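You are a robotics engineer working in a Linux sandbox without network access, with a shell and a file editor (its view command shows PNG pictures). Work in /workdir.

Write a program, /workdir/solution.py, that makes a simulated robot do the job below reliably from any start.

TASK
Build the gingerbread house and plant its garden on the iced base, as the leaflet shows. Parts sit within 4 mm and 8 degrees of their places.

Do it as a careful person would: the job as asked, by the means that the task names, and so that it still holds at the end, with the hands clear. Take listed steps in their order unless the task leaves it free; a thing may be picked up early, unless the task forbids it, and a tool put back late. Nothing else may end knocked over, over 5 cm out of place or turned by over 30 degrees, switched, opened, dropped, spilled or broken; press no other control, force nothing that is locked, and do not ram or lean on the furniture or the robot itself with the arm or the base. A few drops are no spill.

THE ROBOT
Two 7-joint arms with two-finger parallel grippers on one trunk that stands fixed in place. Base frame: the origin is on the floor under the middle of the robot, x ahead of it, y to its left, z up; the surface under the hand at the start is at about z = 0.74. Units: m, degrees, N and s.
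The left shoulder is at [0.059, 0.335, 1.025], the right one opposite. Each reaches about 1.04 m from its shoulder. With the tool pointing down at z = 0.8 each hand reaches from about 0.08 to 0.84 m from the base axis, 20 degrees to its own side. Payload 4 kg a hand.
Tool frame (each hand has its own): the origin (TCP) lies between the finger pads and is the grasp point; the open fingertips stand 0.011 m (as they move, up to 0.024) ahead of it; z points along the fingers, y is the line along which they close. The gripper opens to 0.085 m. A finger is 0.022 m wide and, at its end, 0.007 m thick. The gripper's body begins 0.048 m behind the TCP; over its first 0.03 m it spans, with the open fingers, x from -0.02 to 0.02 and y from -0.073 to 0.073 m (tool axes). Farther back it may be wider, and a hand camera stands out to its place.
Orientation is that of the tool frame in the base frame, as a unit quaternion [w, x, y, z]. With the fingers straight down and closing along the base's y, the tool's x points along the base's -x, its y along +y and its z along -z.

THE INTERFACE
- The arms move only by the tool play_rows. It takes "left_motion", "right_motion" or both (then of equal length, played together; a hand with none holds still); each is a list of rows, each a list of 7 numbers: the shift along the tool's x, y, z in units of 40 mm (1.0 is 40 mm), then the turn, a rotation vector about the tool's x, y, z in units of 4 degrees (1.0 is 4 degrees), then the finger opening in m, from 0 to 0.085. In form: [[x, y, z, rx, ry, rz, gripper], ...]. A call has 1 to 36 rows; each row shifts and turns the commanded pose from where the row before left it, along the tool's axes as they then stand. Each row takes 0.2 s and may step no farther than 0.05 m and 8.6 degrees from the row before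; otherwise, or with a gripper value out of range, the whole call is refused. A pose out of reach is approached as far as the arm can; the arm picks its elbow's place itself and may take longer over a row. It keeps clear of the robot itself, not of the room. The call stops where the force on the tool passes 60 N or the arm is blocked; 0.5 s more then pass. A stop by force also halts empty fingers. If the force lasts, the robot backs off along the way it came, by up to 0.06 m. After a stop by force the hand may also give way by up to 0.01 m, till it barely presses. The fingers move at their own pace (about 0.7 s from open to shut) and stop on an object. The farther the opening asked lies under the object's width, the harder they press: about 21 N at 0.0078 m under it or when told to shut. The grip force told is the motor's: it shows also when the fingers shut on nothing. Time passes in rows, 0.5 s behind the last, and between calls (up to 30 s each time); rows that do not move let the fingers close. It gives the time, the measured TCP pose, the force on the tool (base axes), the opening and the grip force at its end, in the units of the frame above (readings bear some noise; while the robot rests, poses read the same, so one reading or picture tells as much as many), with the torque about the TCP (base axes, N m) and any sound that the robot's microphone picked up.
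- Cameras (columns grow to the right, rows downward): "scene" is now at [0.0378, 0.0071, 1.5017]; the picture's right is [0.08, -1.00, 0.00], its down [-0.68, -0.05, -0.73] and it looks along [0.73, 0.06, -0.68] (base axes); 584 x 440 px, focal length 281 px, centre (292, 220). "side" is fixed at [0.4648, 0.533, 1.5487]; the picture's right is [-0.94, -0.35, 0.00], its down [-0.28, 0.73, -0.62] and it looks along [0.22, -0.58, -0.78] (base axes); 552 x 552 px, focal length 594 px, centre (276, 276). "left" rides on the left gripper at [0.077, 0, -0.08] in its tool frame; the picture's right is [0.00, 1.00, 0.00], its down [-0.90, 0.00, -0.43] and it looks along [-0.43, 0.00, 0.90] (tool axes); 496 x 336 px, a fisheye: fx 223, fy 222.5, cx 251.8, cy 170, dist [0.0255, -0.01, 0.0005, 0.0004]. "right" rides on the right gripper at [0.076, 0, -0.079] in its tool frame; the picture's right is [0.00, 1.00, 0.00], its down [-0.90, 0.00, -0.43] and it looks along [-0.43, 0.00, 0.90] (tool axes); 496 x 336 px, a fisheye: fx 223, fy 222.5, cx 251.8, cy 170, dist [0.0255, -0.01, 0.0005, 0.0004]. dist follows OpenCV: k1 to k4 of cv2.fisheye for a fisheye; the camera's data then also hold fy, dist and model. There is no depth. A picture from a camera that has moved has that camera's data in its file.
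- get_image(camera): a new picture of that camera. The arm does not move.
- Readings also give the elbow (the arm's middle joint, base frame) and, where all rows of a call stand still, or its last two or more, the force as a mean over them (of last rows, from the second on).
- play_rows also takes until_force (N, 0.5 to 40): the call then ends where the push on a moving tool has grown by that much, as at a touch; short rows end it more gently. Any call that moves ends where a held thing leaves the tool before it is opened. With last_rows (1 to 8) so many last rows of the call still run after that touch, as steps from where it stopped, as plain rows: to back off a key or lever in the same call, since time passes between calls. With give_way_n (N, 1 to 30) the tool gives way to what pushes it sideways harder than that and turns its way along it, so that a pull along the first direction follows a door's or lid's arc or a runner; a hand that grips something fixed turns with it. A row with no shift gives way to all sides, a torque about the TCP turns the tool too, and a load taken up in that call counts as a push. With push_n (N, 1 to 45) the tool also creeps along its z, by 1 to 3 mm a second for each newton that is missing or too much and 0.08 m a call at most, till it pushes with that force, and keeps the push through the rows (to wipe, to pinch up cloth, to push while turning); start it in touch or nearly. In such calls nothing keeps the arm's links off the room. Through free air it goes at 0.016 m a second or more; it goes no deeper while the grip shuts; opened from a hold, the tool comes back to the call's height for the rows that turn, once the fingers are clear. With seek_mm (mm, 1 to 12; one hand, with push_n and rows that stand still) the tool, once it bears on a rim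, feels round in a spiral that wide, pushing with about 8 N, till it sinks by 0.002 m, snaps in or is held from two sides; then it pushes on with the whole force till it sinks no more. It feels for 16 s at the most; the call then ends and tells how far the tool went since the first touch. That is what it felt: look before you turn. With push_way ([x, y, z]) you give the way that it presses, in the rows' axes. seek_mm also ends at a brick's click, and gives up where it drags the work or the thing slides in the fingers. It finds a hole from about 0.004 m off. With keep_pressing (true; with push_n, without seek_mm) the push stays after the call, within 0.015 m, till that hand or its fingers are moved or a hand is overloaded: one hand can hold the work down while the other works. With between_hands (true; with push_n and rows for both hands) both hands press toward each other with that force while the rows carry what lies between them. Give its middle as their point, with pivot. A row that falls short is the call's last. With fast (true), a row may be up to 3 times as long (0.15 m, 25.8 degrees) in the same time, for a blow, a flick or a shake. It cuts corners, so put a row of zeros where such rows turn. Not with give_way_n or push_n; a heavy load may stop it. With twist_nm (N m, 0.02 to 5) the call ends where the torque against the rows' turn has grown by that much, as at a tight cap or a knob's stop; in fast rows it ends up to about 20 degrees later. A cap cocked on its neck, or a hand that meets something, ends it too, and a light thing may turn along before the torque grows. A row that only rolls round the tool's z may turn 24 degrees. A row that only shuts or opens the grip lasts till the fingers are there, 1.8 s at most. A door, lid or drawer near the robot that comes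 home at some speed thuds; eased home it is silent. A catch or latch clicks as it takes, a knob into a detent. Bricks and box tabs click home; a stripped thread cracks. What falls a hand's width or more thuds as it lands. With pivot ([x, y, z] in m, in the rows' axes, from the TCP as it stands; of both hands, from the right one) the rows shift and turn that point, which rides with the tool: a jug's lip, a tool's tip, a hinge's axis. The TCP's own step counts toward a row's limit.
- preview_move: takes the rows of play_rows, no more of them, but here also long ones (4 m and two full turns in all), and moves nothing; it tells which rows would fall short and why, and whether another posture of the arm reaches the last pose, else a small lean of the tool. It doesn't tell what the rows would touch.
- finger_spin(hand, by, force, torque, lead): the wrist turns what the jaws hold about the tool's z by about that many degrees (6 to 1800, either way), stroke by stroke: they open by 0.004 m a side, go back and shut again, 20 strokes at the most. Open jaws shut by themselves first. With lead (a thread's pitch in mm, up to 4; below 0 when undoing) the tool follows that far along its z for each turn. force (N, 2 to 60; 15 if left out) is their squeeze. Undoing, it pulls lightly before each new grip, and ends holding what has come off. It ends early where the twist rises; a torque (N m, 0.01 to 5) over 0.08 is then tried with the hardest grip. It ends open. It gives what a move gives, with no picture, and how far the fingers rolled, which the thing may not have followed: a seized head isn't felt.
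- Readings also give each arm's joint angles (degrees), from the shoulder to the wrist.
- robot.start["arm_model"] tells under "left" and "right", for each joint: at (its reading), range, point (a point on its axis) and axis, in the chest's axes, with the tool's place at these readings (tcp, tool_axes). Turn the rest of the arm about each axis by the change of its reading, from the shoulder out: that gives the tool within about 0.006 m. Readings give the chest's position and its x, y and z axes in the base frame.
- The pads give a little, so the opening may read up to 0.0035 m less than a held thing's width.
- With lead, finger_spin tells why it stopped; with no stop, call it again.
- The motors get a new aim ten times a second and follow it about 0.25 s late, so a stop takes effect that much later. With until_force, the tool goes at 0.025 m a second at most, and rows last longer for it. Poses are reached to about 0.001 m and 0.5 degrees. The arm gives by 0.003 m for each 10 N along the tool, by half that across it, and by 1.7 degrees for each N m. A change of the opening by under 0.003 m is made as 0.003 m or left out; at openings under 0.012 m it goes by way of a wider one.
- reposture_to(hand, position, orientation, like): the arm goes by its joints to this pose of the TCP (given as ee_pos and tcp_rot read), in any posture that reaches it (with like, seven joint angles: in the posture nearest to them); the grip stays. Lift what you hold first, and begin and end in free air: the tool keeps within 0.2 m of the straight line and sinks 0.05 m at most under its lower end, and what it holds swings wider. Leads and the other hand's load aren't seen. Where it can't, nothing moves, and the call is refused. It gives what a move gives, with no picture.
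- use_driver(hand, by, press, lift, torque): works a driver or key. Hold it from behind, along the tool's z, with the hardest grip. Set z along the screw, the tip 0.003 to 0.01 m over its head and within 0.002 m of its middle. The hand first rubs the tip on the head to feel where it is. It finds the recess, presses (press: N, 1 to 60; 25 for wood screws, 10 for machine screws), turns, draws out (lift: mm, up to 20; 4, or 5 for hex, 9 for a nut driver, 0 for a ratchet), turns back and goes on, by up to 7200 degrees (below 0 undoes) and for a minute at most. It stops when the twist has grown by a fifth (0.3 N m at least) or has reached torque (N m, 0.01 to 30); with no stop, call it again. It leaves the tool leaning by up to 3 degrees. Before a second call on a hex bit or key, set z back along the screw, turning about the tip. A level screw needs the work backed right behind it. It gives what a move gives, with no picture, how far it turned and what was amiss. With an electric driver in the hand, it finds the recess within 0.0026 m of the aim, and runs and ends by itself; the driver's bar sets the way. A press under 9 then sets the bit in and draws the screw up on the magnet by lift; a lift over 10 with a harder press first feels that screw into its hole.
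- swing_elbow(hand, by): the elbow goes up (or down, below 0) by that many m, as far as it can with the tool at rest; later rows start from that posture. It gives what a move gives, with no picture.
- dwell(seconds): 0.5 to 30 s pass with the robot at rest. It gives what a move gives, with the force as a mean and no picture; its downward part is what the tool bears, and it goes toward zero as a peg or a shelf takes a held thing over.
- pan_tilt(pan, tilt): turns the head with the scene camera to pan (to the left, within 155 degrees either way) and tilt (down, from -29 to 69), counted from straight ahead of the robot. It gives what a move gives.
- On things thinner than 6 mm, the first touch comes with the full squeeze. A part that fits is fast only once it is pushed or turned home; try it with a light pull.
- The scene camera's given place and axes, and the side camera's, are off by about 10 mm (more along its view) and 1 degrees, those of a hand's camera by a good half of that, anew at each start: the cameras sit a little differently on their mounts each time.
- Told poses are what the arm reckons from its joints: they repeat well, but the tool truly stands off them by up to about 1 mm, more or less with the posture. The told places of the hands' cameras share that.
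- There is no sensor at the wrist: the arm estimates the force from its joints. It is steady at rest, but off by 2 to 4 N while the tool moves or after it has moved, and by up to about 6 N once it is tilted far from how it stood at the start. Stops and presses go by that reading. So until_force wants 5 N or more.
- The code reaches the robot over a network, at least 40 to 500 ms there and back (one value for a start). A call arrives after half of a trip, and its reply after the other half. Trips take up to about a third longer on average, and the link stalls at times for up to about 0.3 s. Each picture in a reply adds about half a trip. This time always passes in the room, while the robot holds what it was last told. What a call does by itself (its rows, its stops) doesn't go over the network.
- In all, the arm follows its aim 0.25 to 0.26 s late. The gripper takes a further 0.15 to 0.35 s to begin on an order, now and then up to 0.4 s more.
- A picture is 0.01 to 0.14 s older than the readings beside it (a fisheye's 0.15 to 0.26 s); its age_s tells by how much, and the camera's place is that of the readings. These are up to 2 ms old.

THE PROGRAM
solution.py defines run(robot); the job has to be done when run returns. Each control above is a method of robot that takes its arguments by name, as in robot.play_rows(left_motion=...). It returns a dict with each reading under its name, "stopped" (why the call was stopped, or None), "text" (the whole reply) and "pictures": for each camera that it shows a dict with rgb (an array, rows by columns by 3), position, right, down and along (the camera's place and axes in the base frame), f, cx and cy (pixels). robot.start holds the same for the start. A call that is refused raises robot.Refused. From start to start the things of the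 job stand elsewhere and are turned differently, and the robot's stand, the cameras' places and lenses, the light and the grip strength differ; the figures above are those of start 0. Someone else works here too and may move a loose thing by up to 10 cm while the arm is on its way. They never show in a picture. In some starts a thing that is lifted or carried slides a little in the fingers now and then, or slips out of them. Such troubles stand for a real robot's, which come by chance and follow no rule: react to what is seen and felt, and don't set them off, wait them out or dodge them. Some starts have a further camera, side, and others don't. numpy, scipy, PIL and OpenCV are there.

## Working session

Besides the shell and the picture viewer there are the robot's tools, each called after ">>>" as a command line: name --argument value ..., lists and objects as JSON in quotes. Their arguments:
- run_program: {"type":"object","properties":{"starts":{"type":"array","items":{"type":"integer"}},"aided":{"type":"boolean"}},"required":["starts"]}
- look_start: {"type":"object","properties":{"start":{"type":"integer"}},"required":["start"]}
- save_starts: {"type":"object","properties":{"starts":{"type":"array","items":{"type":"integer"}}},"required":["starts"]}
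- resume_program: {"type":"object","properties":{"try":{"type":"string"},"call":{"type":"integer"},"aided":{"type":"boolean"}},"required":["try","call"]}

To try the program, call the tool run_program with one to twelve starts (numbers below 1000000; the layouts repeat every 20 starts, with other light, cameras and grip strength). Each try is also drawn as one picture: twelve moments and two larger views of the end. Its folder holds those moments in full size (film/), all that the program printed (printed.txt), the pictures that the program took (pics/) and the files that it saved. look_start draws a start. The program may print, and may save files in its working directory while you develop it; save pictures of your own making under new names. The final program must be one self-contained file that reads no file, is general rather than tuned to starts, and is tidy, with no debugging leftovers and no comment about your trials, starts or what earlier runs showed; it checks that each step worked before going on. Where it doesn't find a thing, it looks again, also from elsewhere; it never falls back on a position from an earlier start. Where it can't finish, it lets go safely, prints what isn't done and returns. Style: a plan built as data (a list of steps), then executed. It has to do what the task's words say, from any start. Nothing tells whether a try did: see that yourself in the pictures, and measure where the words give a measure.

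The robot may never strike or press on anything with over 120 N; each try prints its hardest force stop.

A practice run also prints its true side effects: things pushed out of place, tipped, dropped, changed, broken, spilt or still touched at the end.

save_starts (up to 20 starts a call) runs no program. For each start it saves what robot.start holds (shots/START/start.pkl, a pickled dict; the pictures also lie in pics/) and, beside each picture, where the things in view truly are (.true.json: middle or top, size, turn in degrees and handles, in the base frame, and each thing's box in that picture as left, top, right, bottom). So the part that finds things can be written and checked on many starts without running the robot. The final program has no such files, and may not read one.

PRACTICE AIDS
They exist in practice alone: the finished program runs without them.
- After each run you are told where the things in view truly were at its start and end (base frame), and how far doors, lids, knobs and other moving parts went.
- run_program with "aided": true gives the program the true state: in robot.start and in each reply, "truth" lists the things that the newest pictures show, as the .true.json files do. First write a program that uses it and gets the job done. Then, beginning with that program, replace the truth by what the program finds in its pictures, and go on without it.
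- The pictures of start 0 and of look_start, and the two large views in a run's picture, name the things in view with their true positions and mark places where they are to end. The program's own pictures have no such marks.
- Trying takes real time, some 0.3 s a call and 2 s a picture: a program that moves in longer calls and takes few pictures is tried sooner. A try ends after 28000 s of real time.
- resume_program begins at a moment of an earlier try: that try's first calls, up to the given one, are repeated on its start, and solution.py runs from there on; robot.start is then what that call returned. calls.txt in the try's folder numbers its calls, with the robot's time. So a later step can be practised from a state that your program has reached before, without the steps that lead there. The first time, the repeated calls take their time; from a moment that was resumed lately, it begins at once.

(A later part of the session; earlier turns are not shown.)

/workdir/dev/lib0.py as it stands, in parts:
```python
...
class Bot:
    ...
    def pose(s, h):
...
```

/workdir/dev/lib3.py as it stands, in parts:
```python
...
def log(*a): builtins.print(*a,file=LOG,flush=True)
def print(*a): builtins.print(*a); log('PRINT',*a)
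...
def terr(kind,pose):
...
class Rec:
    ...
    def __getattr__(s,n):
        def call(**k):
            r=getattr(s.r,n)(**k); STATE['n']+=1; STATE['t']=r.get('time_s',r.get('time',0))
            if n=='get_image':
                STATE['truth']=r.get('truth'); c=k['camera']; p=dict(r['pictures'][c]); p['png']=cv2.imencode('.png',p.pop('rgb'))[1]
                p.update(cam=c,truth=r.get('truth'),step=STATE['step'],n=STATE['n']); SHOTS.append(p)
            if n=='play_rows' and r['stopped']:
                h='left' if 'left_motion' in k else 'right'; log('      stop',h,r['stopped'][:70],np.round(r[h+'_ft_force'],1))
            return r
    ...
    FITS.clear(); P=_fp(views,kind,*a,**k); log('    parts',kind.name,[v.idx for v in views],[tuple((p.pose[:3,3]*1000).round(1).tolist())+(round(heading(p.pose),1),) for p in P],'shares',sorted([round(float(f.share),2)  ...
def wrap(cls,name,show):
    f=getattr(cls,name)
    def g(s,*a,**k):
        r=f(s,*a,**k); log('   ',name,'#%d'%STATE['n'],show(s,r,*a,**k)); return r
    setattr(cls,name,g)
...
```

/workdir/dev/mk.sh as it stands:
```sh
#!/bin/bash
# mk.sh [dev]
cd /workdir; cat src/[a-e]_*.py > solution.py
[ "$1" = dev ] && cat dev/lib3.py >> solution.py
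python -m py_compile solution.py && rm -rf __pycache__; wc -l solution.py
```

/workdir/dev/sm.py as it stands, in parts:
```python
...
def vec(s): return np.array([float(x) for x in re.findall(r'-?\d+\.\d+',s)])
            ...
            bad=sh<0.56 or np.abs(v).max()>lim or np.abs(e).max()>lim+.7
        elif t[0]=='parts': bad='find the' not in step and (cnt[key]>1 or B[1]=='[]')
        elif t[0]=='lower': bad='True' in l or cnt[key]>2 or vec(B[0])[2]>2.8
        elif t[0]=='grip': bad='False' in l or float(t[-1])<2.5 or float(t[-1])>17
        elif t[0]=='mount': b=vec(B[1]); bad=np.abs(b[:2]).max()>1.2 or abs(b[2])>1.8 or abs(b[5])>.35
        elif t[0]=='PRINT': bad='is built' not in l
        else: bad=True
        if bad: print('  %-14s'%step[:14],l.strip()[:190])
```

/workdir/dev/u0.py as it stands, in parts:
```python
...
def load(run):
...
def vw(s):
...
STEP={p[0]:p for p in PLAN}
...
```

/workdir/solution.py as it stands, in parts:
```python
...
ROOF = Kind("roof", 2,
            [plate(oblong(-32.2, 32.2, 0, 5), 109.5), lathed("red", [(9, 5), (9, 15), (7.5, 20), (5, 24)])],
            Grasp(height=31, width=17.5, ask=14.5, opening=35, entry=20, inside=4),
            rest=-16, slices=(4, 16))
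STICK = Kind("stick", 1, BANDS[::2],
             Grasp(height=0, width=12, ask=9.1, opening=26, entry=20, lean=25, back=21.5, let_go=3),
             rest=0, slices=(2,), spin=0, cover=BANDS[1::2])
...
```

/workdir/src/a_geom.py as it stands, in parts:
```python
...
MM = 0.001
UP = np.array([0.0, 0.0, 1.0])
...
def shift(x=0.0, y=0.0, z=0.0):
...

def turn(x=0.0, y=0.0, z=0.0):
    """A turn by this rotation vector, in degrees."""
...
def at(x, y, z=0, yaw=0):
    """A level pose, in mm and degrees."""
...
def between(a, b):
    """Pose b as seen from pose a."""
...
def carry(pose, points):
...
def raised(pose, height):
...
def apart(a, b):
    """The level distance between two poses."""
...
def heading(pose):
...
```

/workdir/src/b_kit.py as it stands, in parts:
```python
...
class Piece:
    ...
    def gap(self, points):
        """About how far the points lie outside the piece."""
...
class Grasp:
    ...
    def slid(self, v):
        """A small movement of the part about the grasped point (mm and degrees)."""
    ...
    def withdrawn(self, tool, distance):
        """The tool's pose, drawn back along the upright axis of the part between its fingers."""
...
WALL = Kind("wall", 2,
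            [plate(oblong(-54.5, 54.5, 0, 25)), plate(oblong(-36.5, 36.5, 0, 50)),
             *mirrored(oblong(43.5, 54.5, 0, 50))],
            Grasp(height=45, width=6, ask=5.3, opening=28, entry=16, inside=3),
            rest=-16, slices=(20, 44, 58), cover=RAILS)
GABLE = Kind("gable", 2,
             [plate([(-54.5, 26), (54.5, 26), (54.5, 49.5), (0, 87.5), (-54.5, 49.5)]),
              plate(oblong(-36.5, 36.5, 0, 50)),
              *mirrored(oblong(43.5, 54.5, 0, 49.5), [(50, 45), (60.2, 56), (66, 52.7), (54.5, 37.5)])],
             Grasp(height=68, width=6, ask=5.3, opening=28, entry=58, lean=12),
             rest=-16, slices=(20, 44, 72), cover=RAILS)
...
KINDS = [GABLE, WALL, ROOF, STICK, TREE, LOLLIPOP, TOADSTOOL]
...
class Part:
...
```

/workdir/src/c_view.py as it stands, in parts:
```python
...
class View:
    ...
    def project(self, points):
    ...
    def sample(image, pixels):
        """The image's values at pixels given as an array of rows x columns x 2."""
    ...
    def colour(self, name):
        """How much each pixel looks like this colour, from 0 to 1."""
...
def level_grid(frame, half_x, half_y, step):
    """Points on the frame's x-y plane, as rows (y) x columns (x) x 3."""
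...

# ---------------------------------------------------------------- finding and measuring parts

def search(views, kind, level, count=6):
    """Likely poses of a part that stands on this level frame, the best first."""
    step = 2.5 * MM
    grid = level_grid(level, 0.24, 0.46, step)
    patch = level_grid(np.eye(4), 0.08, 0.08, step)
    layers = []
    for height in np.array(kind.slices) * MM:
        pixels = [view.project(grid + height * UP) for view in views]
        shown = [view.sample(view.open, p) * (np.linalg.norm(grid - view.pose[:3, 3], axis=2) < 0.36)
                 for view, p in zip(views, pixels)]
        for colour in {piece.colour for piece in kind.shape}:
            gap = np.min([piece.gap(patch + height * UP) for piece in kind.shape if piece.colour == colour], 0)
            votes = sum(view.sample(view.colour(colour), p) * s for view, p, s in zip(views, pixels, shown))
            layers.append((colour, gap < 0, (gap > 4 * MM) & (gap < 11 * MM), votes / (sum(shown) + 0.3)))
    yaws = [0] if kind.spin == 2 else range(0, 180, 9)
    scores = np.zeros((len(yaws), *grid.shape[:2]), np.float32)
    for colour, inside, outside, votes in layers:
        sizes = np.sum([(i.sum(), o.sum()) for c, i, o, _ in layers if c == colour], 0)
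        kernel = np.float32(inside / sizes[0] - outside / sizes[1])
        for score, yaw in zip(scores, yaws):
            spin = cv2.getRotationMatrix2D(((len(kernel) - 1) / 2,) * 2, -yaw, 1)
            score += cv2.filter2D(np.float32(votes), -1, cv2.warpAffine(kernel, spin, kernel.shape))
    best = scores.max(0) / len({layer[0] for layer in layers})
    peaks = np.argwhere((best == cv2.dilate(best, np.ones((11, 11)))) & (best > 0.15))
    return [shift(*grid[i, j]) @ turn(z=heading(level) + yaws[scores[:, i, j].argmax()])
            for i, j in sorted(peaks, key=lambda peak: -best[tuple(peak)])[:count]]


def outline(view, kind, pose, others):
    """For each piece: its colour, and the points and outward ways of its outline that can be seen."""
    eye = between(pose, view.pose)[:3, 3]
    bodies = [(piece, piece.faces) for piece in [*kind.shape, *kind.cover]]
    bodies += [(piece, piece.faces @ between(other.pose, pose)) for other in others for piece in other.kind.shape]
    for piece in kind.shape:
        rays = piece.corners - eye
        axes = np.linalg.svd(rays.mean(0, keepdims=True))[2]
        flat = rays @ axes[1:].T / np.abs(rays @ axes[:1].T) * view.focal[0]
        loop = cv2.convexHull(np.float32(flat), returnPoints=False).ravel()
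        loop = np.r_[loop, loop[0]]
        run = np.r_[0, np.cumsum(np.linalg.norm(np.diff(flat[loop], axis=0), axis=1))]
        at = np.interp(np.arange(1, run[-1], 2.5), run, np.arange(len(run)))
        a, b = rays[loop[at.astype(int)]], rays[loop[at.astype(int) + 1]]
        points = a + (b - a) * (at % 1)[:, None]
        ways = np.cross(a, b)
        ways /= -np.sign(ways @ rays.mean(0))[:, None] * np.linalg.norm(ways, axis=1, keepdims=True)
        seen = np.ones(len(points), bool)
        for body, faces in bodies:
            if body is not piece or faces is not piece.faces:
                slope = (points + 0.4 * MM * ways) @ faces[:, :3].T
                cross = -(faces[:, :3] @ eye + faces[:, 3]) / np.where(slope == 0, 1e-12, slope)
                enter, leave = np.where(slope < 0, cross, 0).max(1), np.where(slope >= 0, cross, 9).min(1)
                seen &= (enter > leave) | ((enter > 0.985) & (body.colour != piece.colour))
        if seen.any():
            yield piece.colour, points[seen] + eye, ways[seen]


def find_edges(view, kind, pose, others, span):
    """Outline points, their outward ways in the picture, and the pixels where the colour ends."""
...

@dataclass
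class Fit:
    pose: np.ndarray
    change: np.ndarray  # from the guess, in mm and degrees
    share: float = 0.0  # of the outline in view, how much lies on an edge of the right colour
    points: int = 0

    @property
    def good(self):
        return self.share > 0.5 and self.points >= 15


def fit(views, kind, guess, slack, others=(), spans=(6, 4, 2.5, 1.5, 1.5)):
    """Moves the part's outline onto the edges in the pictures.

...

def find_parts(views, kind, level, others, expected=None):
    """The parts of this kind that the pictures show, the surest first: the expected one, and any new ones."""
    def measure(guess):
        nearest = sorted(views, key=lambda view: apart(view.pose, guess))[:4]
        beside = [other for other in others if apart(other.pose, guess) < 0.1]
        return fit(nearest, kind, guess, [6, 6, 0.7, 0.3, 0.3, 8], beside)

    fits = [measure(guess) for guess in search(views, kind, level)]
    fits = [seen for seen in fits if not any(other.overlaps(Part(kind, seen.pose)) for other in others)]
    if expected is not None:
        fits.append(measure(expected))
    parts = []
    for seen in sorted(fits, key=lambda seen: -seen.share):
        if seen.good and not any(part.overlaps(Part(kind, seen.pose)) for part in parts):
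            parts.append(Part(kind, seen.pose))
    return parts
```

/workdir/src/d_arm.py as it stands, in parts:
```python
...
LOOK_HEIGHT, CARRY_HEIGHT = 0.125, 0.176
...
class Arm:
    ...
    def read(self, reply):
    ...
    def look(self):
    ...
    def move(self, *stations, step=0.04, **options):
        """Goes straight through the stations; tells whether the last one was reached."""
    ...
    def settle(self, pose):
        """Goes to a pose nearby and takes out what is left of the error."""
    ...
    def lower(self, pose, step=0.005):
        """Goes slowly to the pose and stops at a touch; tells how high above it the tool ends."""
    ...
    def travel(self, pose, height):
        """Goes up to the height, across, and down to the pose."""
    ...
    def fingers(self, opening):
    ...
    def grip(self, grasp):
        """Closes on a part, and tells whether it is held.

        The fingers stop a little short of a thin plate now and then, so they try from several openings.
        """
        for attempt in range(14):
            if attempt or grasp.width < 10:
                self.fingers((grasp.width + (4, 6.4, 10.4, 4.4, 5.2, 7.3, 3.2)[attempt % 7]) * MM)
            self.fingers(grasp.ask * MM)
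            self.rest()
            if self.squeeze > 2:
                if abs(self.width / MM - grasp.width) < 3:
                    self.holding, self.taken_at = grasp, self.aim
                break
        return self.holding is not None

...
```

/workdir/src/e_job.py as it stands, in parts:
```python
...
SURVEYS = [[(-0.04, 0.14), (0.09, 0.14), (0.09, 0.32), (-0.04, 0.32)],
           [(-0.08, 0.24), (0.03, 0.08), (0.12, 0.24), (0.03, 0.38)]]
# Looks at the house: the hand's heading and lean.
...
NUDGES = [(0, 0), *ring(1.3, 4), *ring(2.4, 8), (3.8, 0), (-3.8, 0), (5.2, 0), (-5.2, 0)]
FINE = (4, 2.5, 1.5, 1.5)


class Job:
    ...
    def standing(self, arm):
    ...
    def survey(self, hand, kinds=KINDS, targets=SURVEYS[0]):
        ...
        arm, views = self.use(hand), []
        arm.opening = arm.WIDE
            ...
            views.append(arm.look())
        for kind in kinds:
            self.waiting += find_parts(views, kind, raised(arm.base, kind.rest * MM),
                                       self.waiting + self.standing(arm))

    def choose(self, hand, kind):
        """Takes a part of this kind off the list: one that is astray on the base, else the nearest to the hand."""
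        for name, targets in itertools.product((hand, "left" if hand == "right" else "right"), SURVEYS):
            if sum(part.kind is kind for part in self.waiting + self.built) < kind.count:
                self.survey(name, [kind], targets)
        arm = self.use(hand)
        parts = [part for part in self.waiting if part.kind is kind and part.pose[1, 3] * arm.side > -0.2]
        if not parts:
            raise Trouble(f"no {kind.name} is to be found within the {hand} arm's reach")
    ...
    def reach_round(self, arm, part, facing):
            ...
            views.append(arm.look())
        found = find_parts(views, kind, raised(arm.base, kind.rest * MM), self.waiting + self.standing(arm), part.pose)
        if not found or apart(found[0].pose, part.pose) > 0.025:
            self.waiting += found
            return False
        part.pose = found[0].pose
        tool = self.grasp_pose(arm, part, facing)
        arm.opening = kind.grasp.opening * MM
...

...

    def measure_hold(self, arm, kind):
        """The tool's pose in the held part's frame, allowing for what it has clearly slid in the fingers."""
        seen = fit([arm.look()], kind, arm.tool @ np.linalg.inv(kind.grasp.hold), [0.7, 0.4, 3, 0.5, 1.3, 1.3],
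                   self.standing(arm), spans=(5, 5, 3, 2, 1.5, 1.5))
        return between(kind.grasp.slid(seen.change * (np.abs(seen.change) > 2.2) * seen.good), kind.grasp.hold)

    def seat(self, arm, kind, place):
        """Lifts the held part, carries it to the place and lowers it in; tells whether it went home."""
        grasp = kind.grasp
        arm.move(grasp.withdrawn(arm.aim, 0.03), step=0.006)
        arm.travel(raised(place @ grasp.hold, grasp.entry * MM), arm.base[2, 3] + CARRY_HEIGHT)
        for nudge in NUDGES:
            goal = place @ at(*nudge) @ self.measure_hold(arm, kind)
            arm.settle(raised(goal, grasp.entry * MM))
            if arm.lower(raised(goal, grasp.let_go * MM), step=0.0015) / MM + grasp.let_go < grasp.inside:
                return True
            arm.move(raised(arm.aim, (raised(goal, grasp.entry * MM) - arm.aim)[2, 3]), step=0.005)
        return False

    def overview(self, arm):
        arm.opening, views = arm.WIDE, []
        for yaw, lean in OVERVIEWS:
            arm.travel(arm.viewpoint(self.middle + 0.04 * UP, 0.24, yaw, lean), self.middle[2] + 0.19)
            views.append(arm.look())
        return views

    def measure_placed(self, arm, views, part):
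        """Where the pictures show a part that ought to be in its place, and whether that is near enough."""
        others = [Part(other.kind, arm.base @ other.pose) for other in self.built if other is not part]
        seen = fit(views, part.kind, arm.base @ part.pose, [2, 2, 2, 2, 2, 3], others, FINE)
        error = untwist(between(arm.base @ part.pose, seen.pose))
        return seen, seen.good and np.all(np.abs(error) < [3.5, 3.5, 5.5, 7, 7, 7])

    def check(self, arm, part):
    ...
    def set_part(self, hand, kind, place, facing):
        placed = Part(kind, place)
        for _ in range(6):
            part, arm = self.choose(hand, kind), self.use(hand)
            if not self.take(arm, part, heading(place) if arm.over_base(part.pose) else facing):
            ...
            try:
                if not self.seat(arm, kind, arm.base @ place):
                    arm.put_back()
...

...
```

View /workdir/v/a.png

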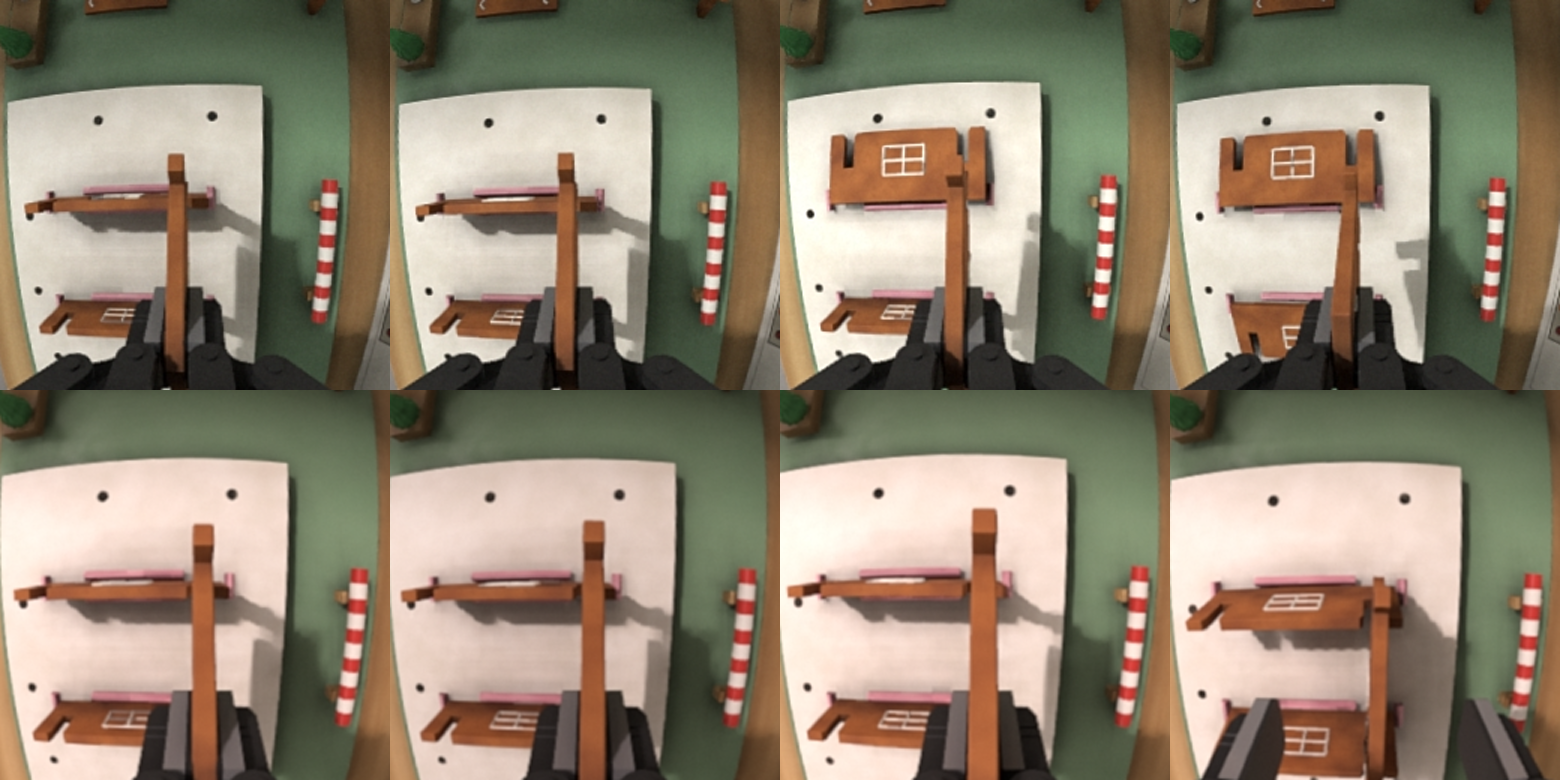

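```bash
cd /workdir/dev && cat > u3.py <<'E'
from u0 import *
import collections
R=collections.defaultdict(list)
def endmiss(v,K,P,o):
    E=list(find_edges(v,K,P,o,8)); m=[];f=[]
    for pts,ways,px,ok in E:
        mis=((px-v.project(carry(P,pts)))*ways).sum(1); sel=np.abs(ways[:,1])>0.8
        m+=list(np.where(ok,mis,99)[sel])
    return np.array(m)
for run in sorted(sum([glob.glob('/workdir/runs/%s_*'%r) for r in sys.argv[1:]],[])):
    S=load(run.split('/')[-1]); seen=set(); built=[]
    for i,s in enumerate(S):
        if s.get('who')=='measure_hold':
            _,_,h,K,place,_=STEP[s['step']]; first=s['step'] not in seen; seen.add(s['step'])
            if K not in(WALL,GABLE): continue
            if first: built.append((K,place))
            P=s['tool']@np.linalg.inv(K.grasp.hold); m=endmiss(vw(s),K,P,[Part(k,s['base']@p) for k,p in built[:-1]])
            if first: R[s['step']].append((len(m),np.median(m) if len(m) else 77))
            elif i<54: print(run[-3:],i,K.name,m)
for k,v in R.items(): print(k,np.array(v).T)
E
python u3.py 024 025 026
```

```text
110 47 wall [-7.6 -0.6 -0.5 -0.4 -0.5 -4.8 -4.9 -2.1 99.0 -7.7 -0.6 -0.5 -0.4 -0.6]
111 41 wall [-1.1 -1.0 -1.0 -1.3 -0.5 -3.6 -1.0 -1.0 -1.1]
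111 42 wall [99.0 -0.9 -0.8 -0.8 99.0 -2.9 -0.9 -0.8 -0.9 99.0]
111 43 wall [-4.3 -0.8 -0.7 -0.7 99.0 -1.9 -0.8 -0.7 -0.7 99.0]
111 44 wall [-1.4 -1.2 -1.3 99.0  0.9 -2.8 -1.3 -1.3 -1.6]
111 51 gable [-2.9 -2.5 -2.6 -2.6 99.0]
111 52 gable [-1.9 -1.5 -1.5 -1.5 99.0]
111 53 gable [99.0 -2.1 -2.1 -2.2 99.0]
112 47 gable [-9.4 -0.0  0.0  0.0 -0.9]
112 48 gable [99.0 99.0 99.0 12.8 -1.7]
112 49 gable [99.0 15.4 13.6 -6.0 -7.0]
112 50 gable [10.9 15.4 15.3 14.5 -3.5 -6.7]
112 51 gable [10.9 15.1 15.1 14.8 99.0 -5.4]
112 52 gable [99.0 99.0 99.0 99.0 -4.1]
112 53 gable [99.0 99.0 99.0 99.0 -3.3 -4.7]
left wall [[10.0  9.0 10.0 10.0  9.0 10.0  9.0 10.0 10.0  9.0 11.0  9.0]
 [ 2.6  0.0 -1.1  0.8 -0.2  1.7  1.1 -0.7 -1.3  0.5  0.4 -1.9]]
right wall [[ 9.0 10.0  8.0 15.0  9.0 11.0  9.0 12.0 10.0 14.0 10.0 10.0]
 [-0.3  0.3 -0.3  2.3  0.8  0.8  0.2 -0.2  0.5  0.7 -0.2  0.7]]
back gable [[ 5.0  5.0  4.0  9.0  5.0  6.0  4.0  5.0  6.0  6.0  5.0  6.0]
 [ 0.2  0.1 -1.2 -1.6 -0.4 -0.3 -1.1 -0.1 -1.4 -1.3 -1.6 -0.9]]
front gable [[ 5.0  5.0  4.0  5.0  6.0  5.0  5.0  4.0  5.0  5.0]
 [-0.8 -1.0 -1.4  0.6 -1.8 -1.6 -0.5 -1.3 -1.2 -2.4]]
```

```bash
cd /workdir && python - <<'E'
p='src/b_kit.py'; s=open(p).read()
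s=s.replace('''    @property
    def hold(self):''','''    @property
    def thin(self):
        """Whether it is a plate, which bears only a light squeeze and so slides when it meets something."""
        return self.width < 10

    @property
    def hold(self):''')
s=s.replace('''    pose: np.ndarray

    def overlaps''','''    pose: np.ndarray
    share: float = 1.0  # how well the pictures bore it out

    def overlaps''')
open(p,'w').write(s)

p='src/d_arm.py'; s=open(p).read()
s=s.replace("if attempt or grasp.width < 10:","if attempt or grasp.thin:")
open(p,'w').write(s)

p='src/c_view.py'; s=open(p).read()
i=s.index('def search('); j=s.index('def outline(')
s=s[:i]+'''def match_colour(views, kind, colour, grid, yaws):
    """For each yaw and grid point, how well one colour of the part would fit there."""
    patch = level_grid(np.eye(4), 0.08, 0.08, SEARCH_STEP)
    heights = np.array(kind.slices) * MM
    gaps = np.min([[piece.gap(patch + height * UP) for height in heights]
                   for piece in kind.shape if piece.colour == colour], 0)
    inside, outside = gaps < 0, (gaps > 4 * MM) & (gaps < 11 * MM)
    scores = np.zeros((len(yaws), *grid.shape[:2]), np.float32)
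    for height, kernel in zip(heights, np.float32(inside / inside.sum() - outside / outside.sum())):
        votes, voters = 0, 0.3
        for view in views:
            pixels = view.project(grid + height * UP)
            shown = view.sample(view.open, pixels) * (np.linalg.norm(grid - view.pose[:3, 3], axis=2) < 0.36)
            votes, voters = votes + view.sample(view.colour(colour), pixels) * shown, voters + shown
        for score, yaw in zip(scores, yaws):
            spin = cv2.getRotationMatrix2D(((len(kernel) - 1) / 2,) * 2, -yaw, 1)
            score += cv2.filter2D(np.float32(votes / voters), -1, cv2.warpAffine(kernel, spin, kernel.shape))
    return scores


def search(views, kind, level, count=6):
    """Likely poses of a part that stands on this level frame, the best first."""
    grid = level_grid(level, 0.24, 0.46, SEARCH_STEP)
    yaws = [0] if kind.spin == 2 else range(0, 180, 9)
    colours = {piece.colour for piece in kind.shape}
    scores = np.prod([np.maximum(match_colour(views, kind, colour, grid, yaws), 0) for colour in colours], 0)
    best = scores.max(0) ** (1 / len(colours))
    peaks = np.argwhere((best == cv2.dilate(best, np.ones((11, 11)))) & (best > 0.15))
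    return [shift(*grid[i, j]) @ turn(z=heading(level) + yaws[scores[:, i, j].argmax()])
            for i, j in sorted(peaks, key=lambda peak: -best[tuple(peak)])[:count]]


'''+s[j:]
s=s.replace('''# ---------------------------------------------------------------- finding and measuring parts
''','''# ---------------------------------------------------------------- finding and measuring parts

SEARCH_STEP = 2.5 * MM

''')
s=s.replace('''@dataclass
class Fit:''','''def end_shift(view, kind, pose, others):
    """How many pixels the far end of a plate that is seen edge-on lies from where it ought to."""
    shifts = [np.inf]
    for points, ways, pixels, found in find_edges(view, kind, pose, others, 8):
        misses = np.linalg.norm(pixels - view.project(carry(pose, points)), axis=1)
        shifts.extend(np.where(found, misses, np.inf)[np.abs(ways[:, 1]) > 0.8])
    return np.percentile(shifts, 40, method="nearest")


@dataclass
class Fit:''')
i=s.index('def find_parts')
s=s[:i]+'''def find_parts(views, kind, level, others, expected=None):
    """The parts of this kind that the pictures show, the surest first: the expected one, and any new ones."""
    def measure(guess, beside):
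        nearest = sorted(views, key=lambda view: apart(view.pose, guess))[:4]
        seen = fit(nearest, kind, guess, [6, 6, 0.7, 0.3, 0.3, 8], beside)
        return [Part(kind, seen.pose, seen.share)] if seen.good else []

    likely = [part for guess in search(views, kind, level) for part in measure(guess, [])
              if not any(other.overlaps(part) for other in others)]
    if expected is not None:
        likely += measure(expected, [other for other in others if apart(other.pose, expected) < 0.1])
    parts = []
    for part in sorted(likely, key=lambda part: -part.share):
        if not any(surer.overlaps(part) for surer in parts):
            parts.append(part)
    return parts
'''
open(p,'w').write(s)

p='src/e_job.py'; s=open(p).read()
s=s.replace('''        for kind in kinds:
            self.waiting += find_parts(views, kind, raised(arm.base, kind.rest * MM),
                                       self.waiting + self.standing(arm))
''','''        for kind in kinds:
            self.note(kind, self.find(arm, views, kind))

    def find(self, arm, views, kind, expected=None):
        return find_parts(views, kind, raised(arm.base, kind.rest * MM), self.waiting + self.standing(arm), expected)

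    def note(self, kind, parts):
        """Puts parts on the list, but no more of their kind than the kit has, and the surest ones."""
        self.waiting = sorted(self.waiting + parts, key=lambda part: -part.share)
        for part in [part for part in self.built + self.waiting if part.kind is kind][kind.count:]:
            self.waiting.remove(part)
''')
s=s.replace('''        found = find_parts(views, kind, raised(arm.base, kind.rest * MM), self.waiting + self.standing(arm), part.pose)
        if not found or apart(found[0].pose, part.pose) > 0.025:
            self.waiting += found
            return False
        part.pose = found[0].pose
''','''        found = self.find(arm, views, kind, part.pose)
        near = [other for other in found if apart(other.pose, part.pose) < 0.025]
        if not near:
            self.note(kind, found)
            return False
        part.pose = near[0].pose
''')
i=s.index('    def measure_hold'); j=s.index('    def overview')
s=s[:i]+'''    def measure_hold(self, arm, kind):
        """The tool's pose in the held part's frame, allowing for what it has clearly slid in the fingers."""
        seen = fit([arm.look()], kind, arm.tool @ np.linalg.inv(kind.grasp.hold), [0.7, 0.4, 3, 0.5, 1.3, 1.3],
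                   self.standing(arm), spans=(5, 5, 3, 2, 1.5, 1.5))
        return between(kind.grasp.slid(seen.change * (np.abs(seen.change) > 2.2) * seen.good), kind.grasp.hold)

    @staticmethod
    def insert(arm, goal):
        """Lowers the tool to the goal; tells whether the held part went home, and draws back if not."""
        grasp = arm.holding
        above = raised(goal, grasp.entry * MM)
        arm.settle(above)
        if arm.lower(raised(goal, grasp.let_go * MM), step=0.0015) / MM + grasp.let_go < grasp.inside:
            return True
        arm.move(raised(arm.aim, (above - arm.aim)[2, 3]), step=0.005)
        return False

    def seat(self, arm, kind, place, wary):
        """Lifts the held part, carries it to the place and sets it in; tells whether it went home.

        How a plate has slid cannot be measured from its edge, so a plate gets one try for each grip,
        and none if it seems to have slid while there are tries to spare (wary).
        """
        grasp = kind.grasp
        arm.move(grasp.withdrawn(arm.aim, 0.03), step=0.006)
        arm.travel(raised(place @ grasp.hold, grasp.entry * MM), arm.base[2, 3] + CARRY_HEIGHT)
        if not grasp.thin:
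            return any(self.insert(arm, place @ at(*nudge) @ self.measure_hold(arm, kind)) for nudge in NUDGES)
        if wary and end_shift(arm.look(), kind, arm.tool @ np.linalg.inv(grasp.hold), self.standing(arm)) > 5:
            return False
        return self.insert(arm, place @ grasp.hold)

'''+s[j:]
s=s.replace("        for _ in range(6):\n            part, arm","        for attempt in range(TRIES):\n            part, arm")
s=s.replace("self.seat(arm, kind, arm.base @ place):","self.seat(arm, kind, arm.base @ place, wary=attempt < TRIES // 2):")
s=s.replace("FINE = (4, 2.5, 1.5, 1.5)\n","FINE = (4, 2.5, 1.5, 1.5)  # the spans of a fit whose guess is already close\nTRIES = 6\n")
open(p,'w').write(s)

p='dev/lib3.py'; s=open(p).read()
s=s.replace("def wrap(cls","""_es=end_shift
def end_shift(v,kind,pose,o):
    r=_es(v,kind,pose,o); log('    end_shift',v.idx,'%.1f'%r,terr(kind,pose)); return r
def wrap(cls""")
s=s.replace("r.get('time_s',r.get('time',0))","r.get('time',0)")
open(p,'w').write(s)
p='dev/sm.py'; s=open(p).read()
s=s.replace("        elif t[0]=='PRINT'","        elif t[0]=='end_shift': bad=float(t[2])>3\n        elif t[0]=='PRINT'")
s=s.replace("bad='find the' not in step and (cnt[key]>1 or B[1]=='[]')","bad='find the' not in step and (cnt[key]>1 or B[1]=='[]' or vec(B[2])[0]<0.62)")
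s=s.replace("        else: bad=True","        else: bad=t[0]!='stop' and not l.startswith('  File') and '^^' not in l").replace("bad='True' in l or cnt","bad=cnt")
open(p,'w').write(s)
E
cd dev; cat > u4.py <<'E'
"""survey check on recorded runs"""
from u0 import *
import collections
TRUE=dict(gable=[(793,235),(793,-255)],wall=[(723,235),(723,-255)],roof=[(648,235),(648,-255)],stick=[(799,-10)],tree=[(568,155),(568,251),(568,-250)],lollipop=[(568,203),(568,-310)],toadstool=[(568,299),(568,-190)])
R=collections.defaultdict(list)
for run in sorted(sum([glob.glob('/workdir/runs/%s_*'%r) for r in sys.argv[1:]],[])):
    S=load(run.split('/')[-1]); W=[]; t=time.time()
    for h in('right','left'):
        Q=[s for s in S if s['step']=='find the parts on the '+h]; V=[vw(s) for s in Q]
        for K in KINDS: W+=find_parts(V,K,raised(Q[0]['base'],K.rest*MM),W)
    for K in KINDS:
        P=[p for p in W if p.kind is K]; E=[np.linalg.norm(p.pose[:2,3]*1000-TRUE[K.name],axis=1).min() for p in P]
        R[K.name]+=[(p.share,e) for p,e in zip(P,E) if e<5]
        if len(P)!=K.count or max(E)>5: print(run[-3:],K.name,[(round(p.share,2),p.pose[:2,3]*1000) for p in P])
for k,v in R.items(): v=np.array(v); print(k,len(v),'share %.2f-%.2f err %.1f'%(v[:,0].min(),v[:,0].max(),v[:,1].max()))
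print(time.time()-t)
E
python u4.py 024 025 026
```

```text
gable 24 share 0.70-0.86 err 1.9
wall 24 share 0.83-0.91 err 1.8
roof 24 share 0.68-0.92 err 1.3
stick 12 share 0.54-0.73 err 2.2
tree 36 share 0.83-1.00 err 1.7
lollipop 24 share 0.89-1.00 err 1.7
toadstool 24 share 0.74-0.91 err 1.5
4.829162359237671
```

```bash
cd /workdir && python - <<'E'
p='src/e_job.py'; s=open(p).read()
s=s.replace("[(-0.08, 0.24), (0.03, 0.08), (0.12, 0.24), (0.03, 0.38)]]","[(-0.08, 0.24), (0.0, 0.08), (0.13, 0.0), (0.12, 0.24), (0.03, 0.38)]]")
open(p,'w').write(s)
E
cat > dev/inj1.py <<'E'


# ======== injection: the place is off at the first try
import os
_seat=Job.seat; _rng=np.random.default_rng(int.from_bytes(os.urandom(4),'little')); _seen=set()
def seat(s,arm,kind,place,wary):
    if STATE['step'] not in _seen:
        _seen.add(STATE['step']); a=_rng.uniform(0,2*np.pi); r=_rng.uniform(1.5,2.6) if kind.grasp.thin else _rng.uniform(2,3.6)
        if kind is WALL: e=(_rng.uniform(-1,1),r*np.sign(np.sin(a)))
        else: e=(r*np.cos(a),r*np.sin(a))
        if kind in(ROOF,STICK): e=(_rng.choice([-6,6]),0) if kind is STICK else (0,_rng.choice([-6,6]))
        log('    INJECT',kind.name,np.array(e)); place=place@at(*e)
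    return _seat(s,arm,kind,place,wary)
Job.seat=seat
E
dev/mk.sh dev; cat dev/inj1.py >> solution.py
```

```text
1102 solution.py
```

>>> run_program --starts '[110,112,113]' --aided true

```text
start 110: the program ran to its end; ended at 1445 s after 1130 calls; force stops 0; side effects: house lollipop4 on the floor; picture: runs/027_start110/film.png
truly, at the start (base frame, m): gingerbread wall middle [0.723, 0.235, 0.773], turned -90.0 degrees; gingerbread gable middle [0.793, 0.235, 0.792], turned -90.0 degrees; gingerbread roof middle [0.648, 0.235, 0.759], turned 0.0 degrees; gingerbread wall middle [0.723, -0.255, 0.773], turned -90.0 degrees; gingerbread gable middle [0.793, -0.255, 0.792], turned -90.0 degrees; gingerbread roof middle [0.648, -0.255, 0.759], turned 0.0 degrees; peppermint stick middle [0.799, -0.01, 0.764], turned 0.0 degrees; sugar tree middle [0.568, 0.155, 0.78], turned -90.0 degrees; sugar tree middle [0.568, 0.251, 0.78], turned -90.0 degrees; sugar tree middle [0.568, -0.25, 0.78], turned -90.0 degrees; orange lollipop middle [0.568, 0.203, 0.78], turned -90.0 degrees; orange lollipop middle [0.568, -0.31, 0.78], turned -90.0 degrees; red toadstool middle [0.568, 0.299, 0.771], turned -90.0 degrees; red toadstool middle [0.568, -0.19, 0.771], turned -90.0 degrees; iced base middle [0.653, -0.01, 0.759], turned -90.0 degrees; green work board middle [0.683, -0.01, 0.752], turned -90.0 degrees
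truly, at the end (base frame, m): gingerbread wall middle [0.653, 0.03, 0.789], turned 179.0 degrees; gingerbread gable middle [0.613, -0.01, 0.808], turned -90.0 degrees; gingerbread roof middle [0.653, 0.025, 0.842], turned 90.0 degrees; gingerbread wall middle [0.653, -0.05, 0.789], turned -1.0 degrees; gingerbread gable middle [0.692, -0.01, 0.808], turned -90.0 degrees; gingerbread roof middle [0.652, -0.045, 0.842], turned -90.0 degrees; peppermint stick middle [0.653, -0.01, 0.858], turned -90.0 degrees; sugar tree middle [0.653, -0.107, 0.78], turned -93.0 degrees; sugar tree middle [0.713, 0.087, 0.78], turned -88.0 degrees; sugar tree middle [0.714, -0.108, 0.78], turned -90.0 degrees; orange lollipop middle [0.568, 0.203, 0.78], turned -90.0 degrees; orange lollipop middle [-0.082, -0.77, 0.008], turned 86.0 degrees; red toadstool middle [0.568, 0.299, 0.771], turned -90.0 degrees; red toadstool middle [0.568, -0.19, 0.771], turned -90.0 degrees
Stopped at 'right lollipop': no lollipop is to be found within the right arm's reach. Not done: right lollipop; left lollipop; left toadstool; right toadstool; check the whole; take the hands away.

start 112: the program ran to its end; ended at 912 s after 545 calls; force stops 0; side effects: none; picture: runs/027_start112/film.png
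truly, at the start (base frame, m): gingerbread wall middle [0.723, 0.235, 0.773], turned -90.0 degrees; gingerbread gable middle [0.793, 0.235, 0.792], turned -90.0 degrees; gingerbread roof middle [0.648, 0.235, 0.759], turned 0.0 degrees; gingerbread wall middle [0.723, -0.255, 0.773], turned -90.0 degrees; gingerbread gable middle [0.793, -0.255, 0.792], turned -90.0 degrees; gingerbread roof middle [0.648, -0.255, 0.759], turned 0.0 degrees; peppermint stick middle [0.799, -0.01, 0.764], turned 0.0 degrees; sugar tree middle [0.568, 0.155, 0.78], turned -90.0 degrees; sugar tree middle [0.568, 0.251, 0.78], turned -90.0 degrees; sugar tree middle [0.568, -0.25, 0.78], turned -90.0 degrees; orange lollipop middle [0.568, 0.203, 0.78], turned -90.0 degrees; orange lollipop middle [0.568, -0.31, 0.78], turned -90.0 degrees; red toadstool middle [0.568, 0.299, 0.771], turned -90.0 degrees; red toadstool middle [0.568, -0.19, 0.771], turned -90.0 degrees; iced base middle [0.653, -0.01, 0.759], turned -90.0 degrees; green work board middle [0.683, -0.01, 0.752], turned -90.0 degrees
truly, at the end (base frame, m): gingerbread wall middle [0.653, 0.007, 0.771], turned 179.0 degrees; gingerbread gable middle [0.793, 0.235, 0.792], turned -90.0 degrees; gingerbread roof middle [0.648, 0.235, 0.759], turned 0.0 degrees; gingerbread wall middle [0.653, -0.074, 0.771], turned -1.0 degrees; gingerbread gable middle [0.693, -0.011, 0.82], turned -90.0 degrees; gingerbread roof middle [0.648, -0.255, 0.759], turned 0.0 degrees; peppermint stick middle [0.799, -0.01, 0.764], turned 0.0 degrees; sugar tree middle [0.568, 0.155, 0.78], turned -90.0 degrees; sugar tree middle [0.568, 0.251, 0.78], turned -90.0 degrees; sugar tree middle [0.568, -0.25, 0.78], turned -90.0 degrees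; orange lollipop middle [0.568, 0.203, 0.78], turned -90.0 degrees; orange lollipop middle [0.568, -0.31, 0.78], turned -90.0 degrees; red toadstool middle [0.568, 0.299, 0.771], turned -90.0 degrees; red toadstool middle [0.568, -0.19, 0.771], turned -90.0 degrees
Stopped at 'back gable': the gable could not be set in its place. Not done: back gable; front gable; left roof; right roof; peppermint stick on the ridge; first tree; second tree; third tree; right lollipop; left lollipop; left toadstool; right toadstool; check the whole; take the hands away.

start 113: the program ran to its end; ended at 492 s after 386 calls; force stops 0; side effects: none; picture: runs/027_start113/film.png
truly, at the start (base frame, m): gingerbread wall middle [0.723, 0.235, 0.773], turned -90.0 degrees; gingerbread gable middle [0.793, 0.235, 0.792], turned -90.0 degrees; gingerbread roof middle [0.648, 0.235, 0.759], turned 0.0 degrees; gingerbread wall middle [0.723, -0.255, 0.773], turned -90.0 degrees; gingerbread gable middle [0.793, -0.255, 0.792], turned -90.0 degrees; gingerbread roof middle [0.648, -0.255, 0.759], turned 0.0 degrees; peppermint stick middle [0.799, -0.01, 0.764], turned 0.0 degrees; sugar tree middle [0.568, 0.155, 0.78], turned -90.0 degrees; sugar tree middle [0.568, 0.251, 0.78], turned -90.0 degrees; sugar tree middle [0.568, -0.25, 0.78], turned -90.0 degrees; orange lollipop middle [0.568, 0.203, 0.78], turned -90.0 degrees; orange lollipop middle [0.568, -0.31, 0.78], turned -90.0 degrees; red toadstool middle [0.568, 0.299, 0.771], turned -90.0 degrees; red toadstool middle [0.568, -0.19, 0.771], turned -90.0 degrees; iced base middle [0.653, -0.01, 0.759], turned -90.0 degrees; green work board middle [0.683, -0.01, 0.752], turned -90.0 degrees
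truly, at the end (base frame, m): gingerbread wall middle [0.652, 0.03, 0.789], turned 180.0 degrees; gingerbread gable middle [0.612, -0.01, 0.808], turned -90.0 degrees; gingerbread roof middle [0.67, 0.104, 0.774], turned -84.0 degrees; gingerbread wall middle [0.652, -0.05, 0.789], turned -1.0 degrees; gingerbread gable middle [0.693, -0.01, 0.808], turned -90.0 degrees; gingerbread roof middle [0.648, -0.255, 0.759], turned 0.0 degrees; peppermint stick middle [0.799, -0.01, 0.764], turned 0.0 degrees; sugar tree middle [0.568, 0.155, 0.78], turned -90.0 degrees; sugar tree middle [0.568, 0.251, 0.78], turned -90.0 degrees; sugar tree middle [0.568, -0.25, 0.78], turned -90.0 degrees; orange lollipop middle [0.568, 0.203, 0.78], turned -90.0 degrees; orange lollipop middle [0.568, -0.31, 0.78], turned -90.0 degrees; red toadstool middle [0.568, 0.299, 0.771], turned -90.0 degrees; red toadstool middle [0.568, -0.19, 0.771], turned -90.0 degrees
The roof slipped out of the fingers; looking for it.
Stopped at 'left roof': no roof is to be found within the left arm's reach. Not done: left roof; right roof; peppermint stick on the ridge; first tree; second tree; third tree; right lollipop; left lollipop; left toadstool; right toadstool; check the whole; take the hands away.
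```

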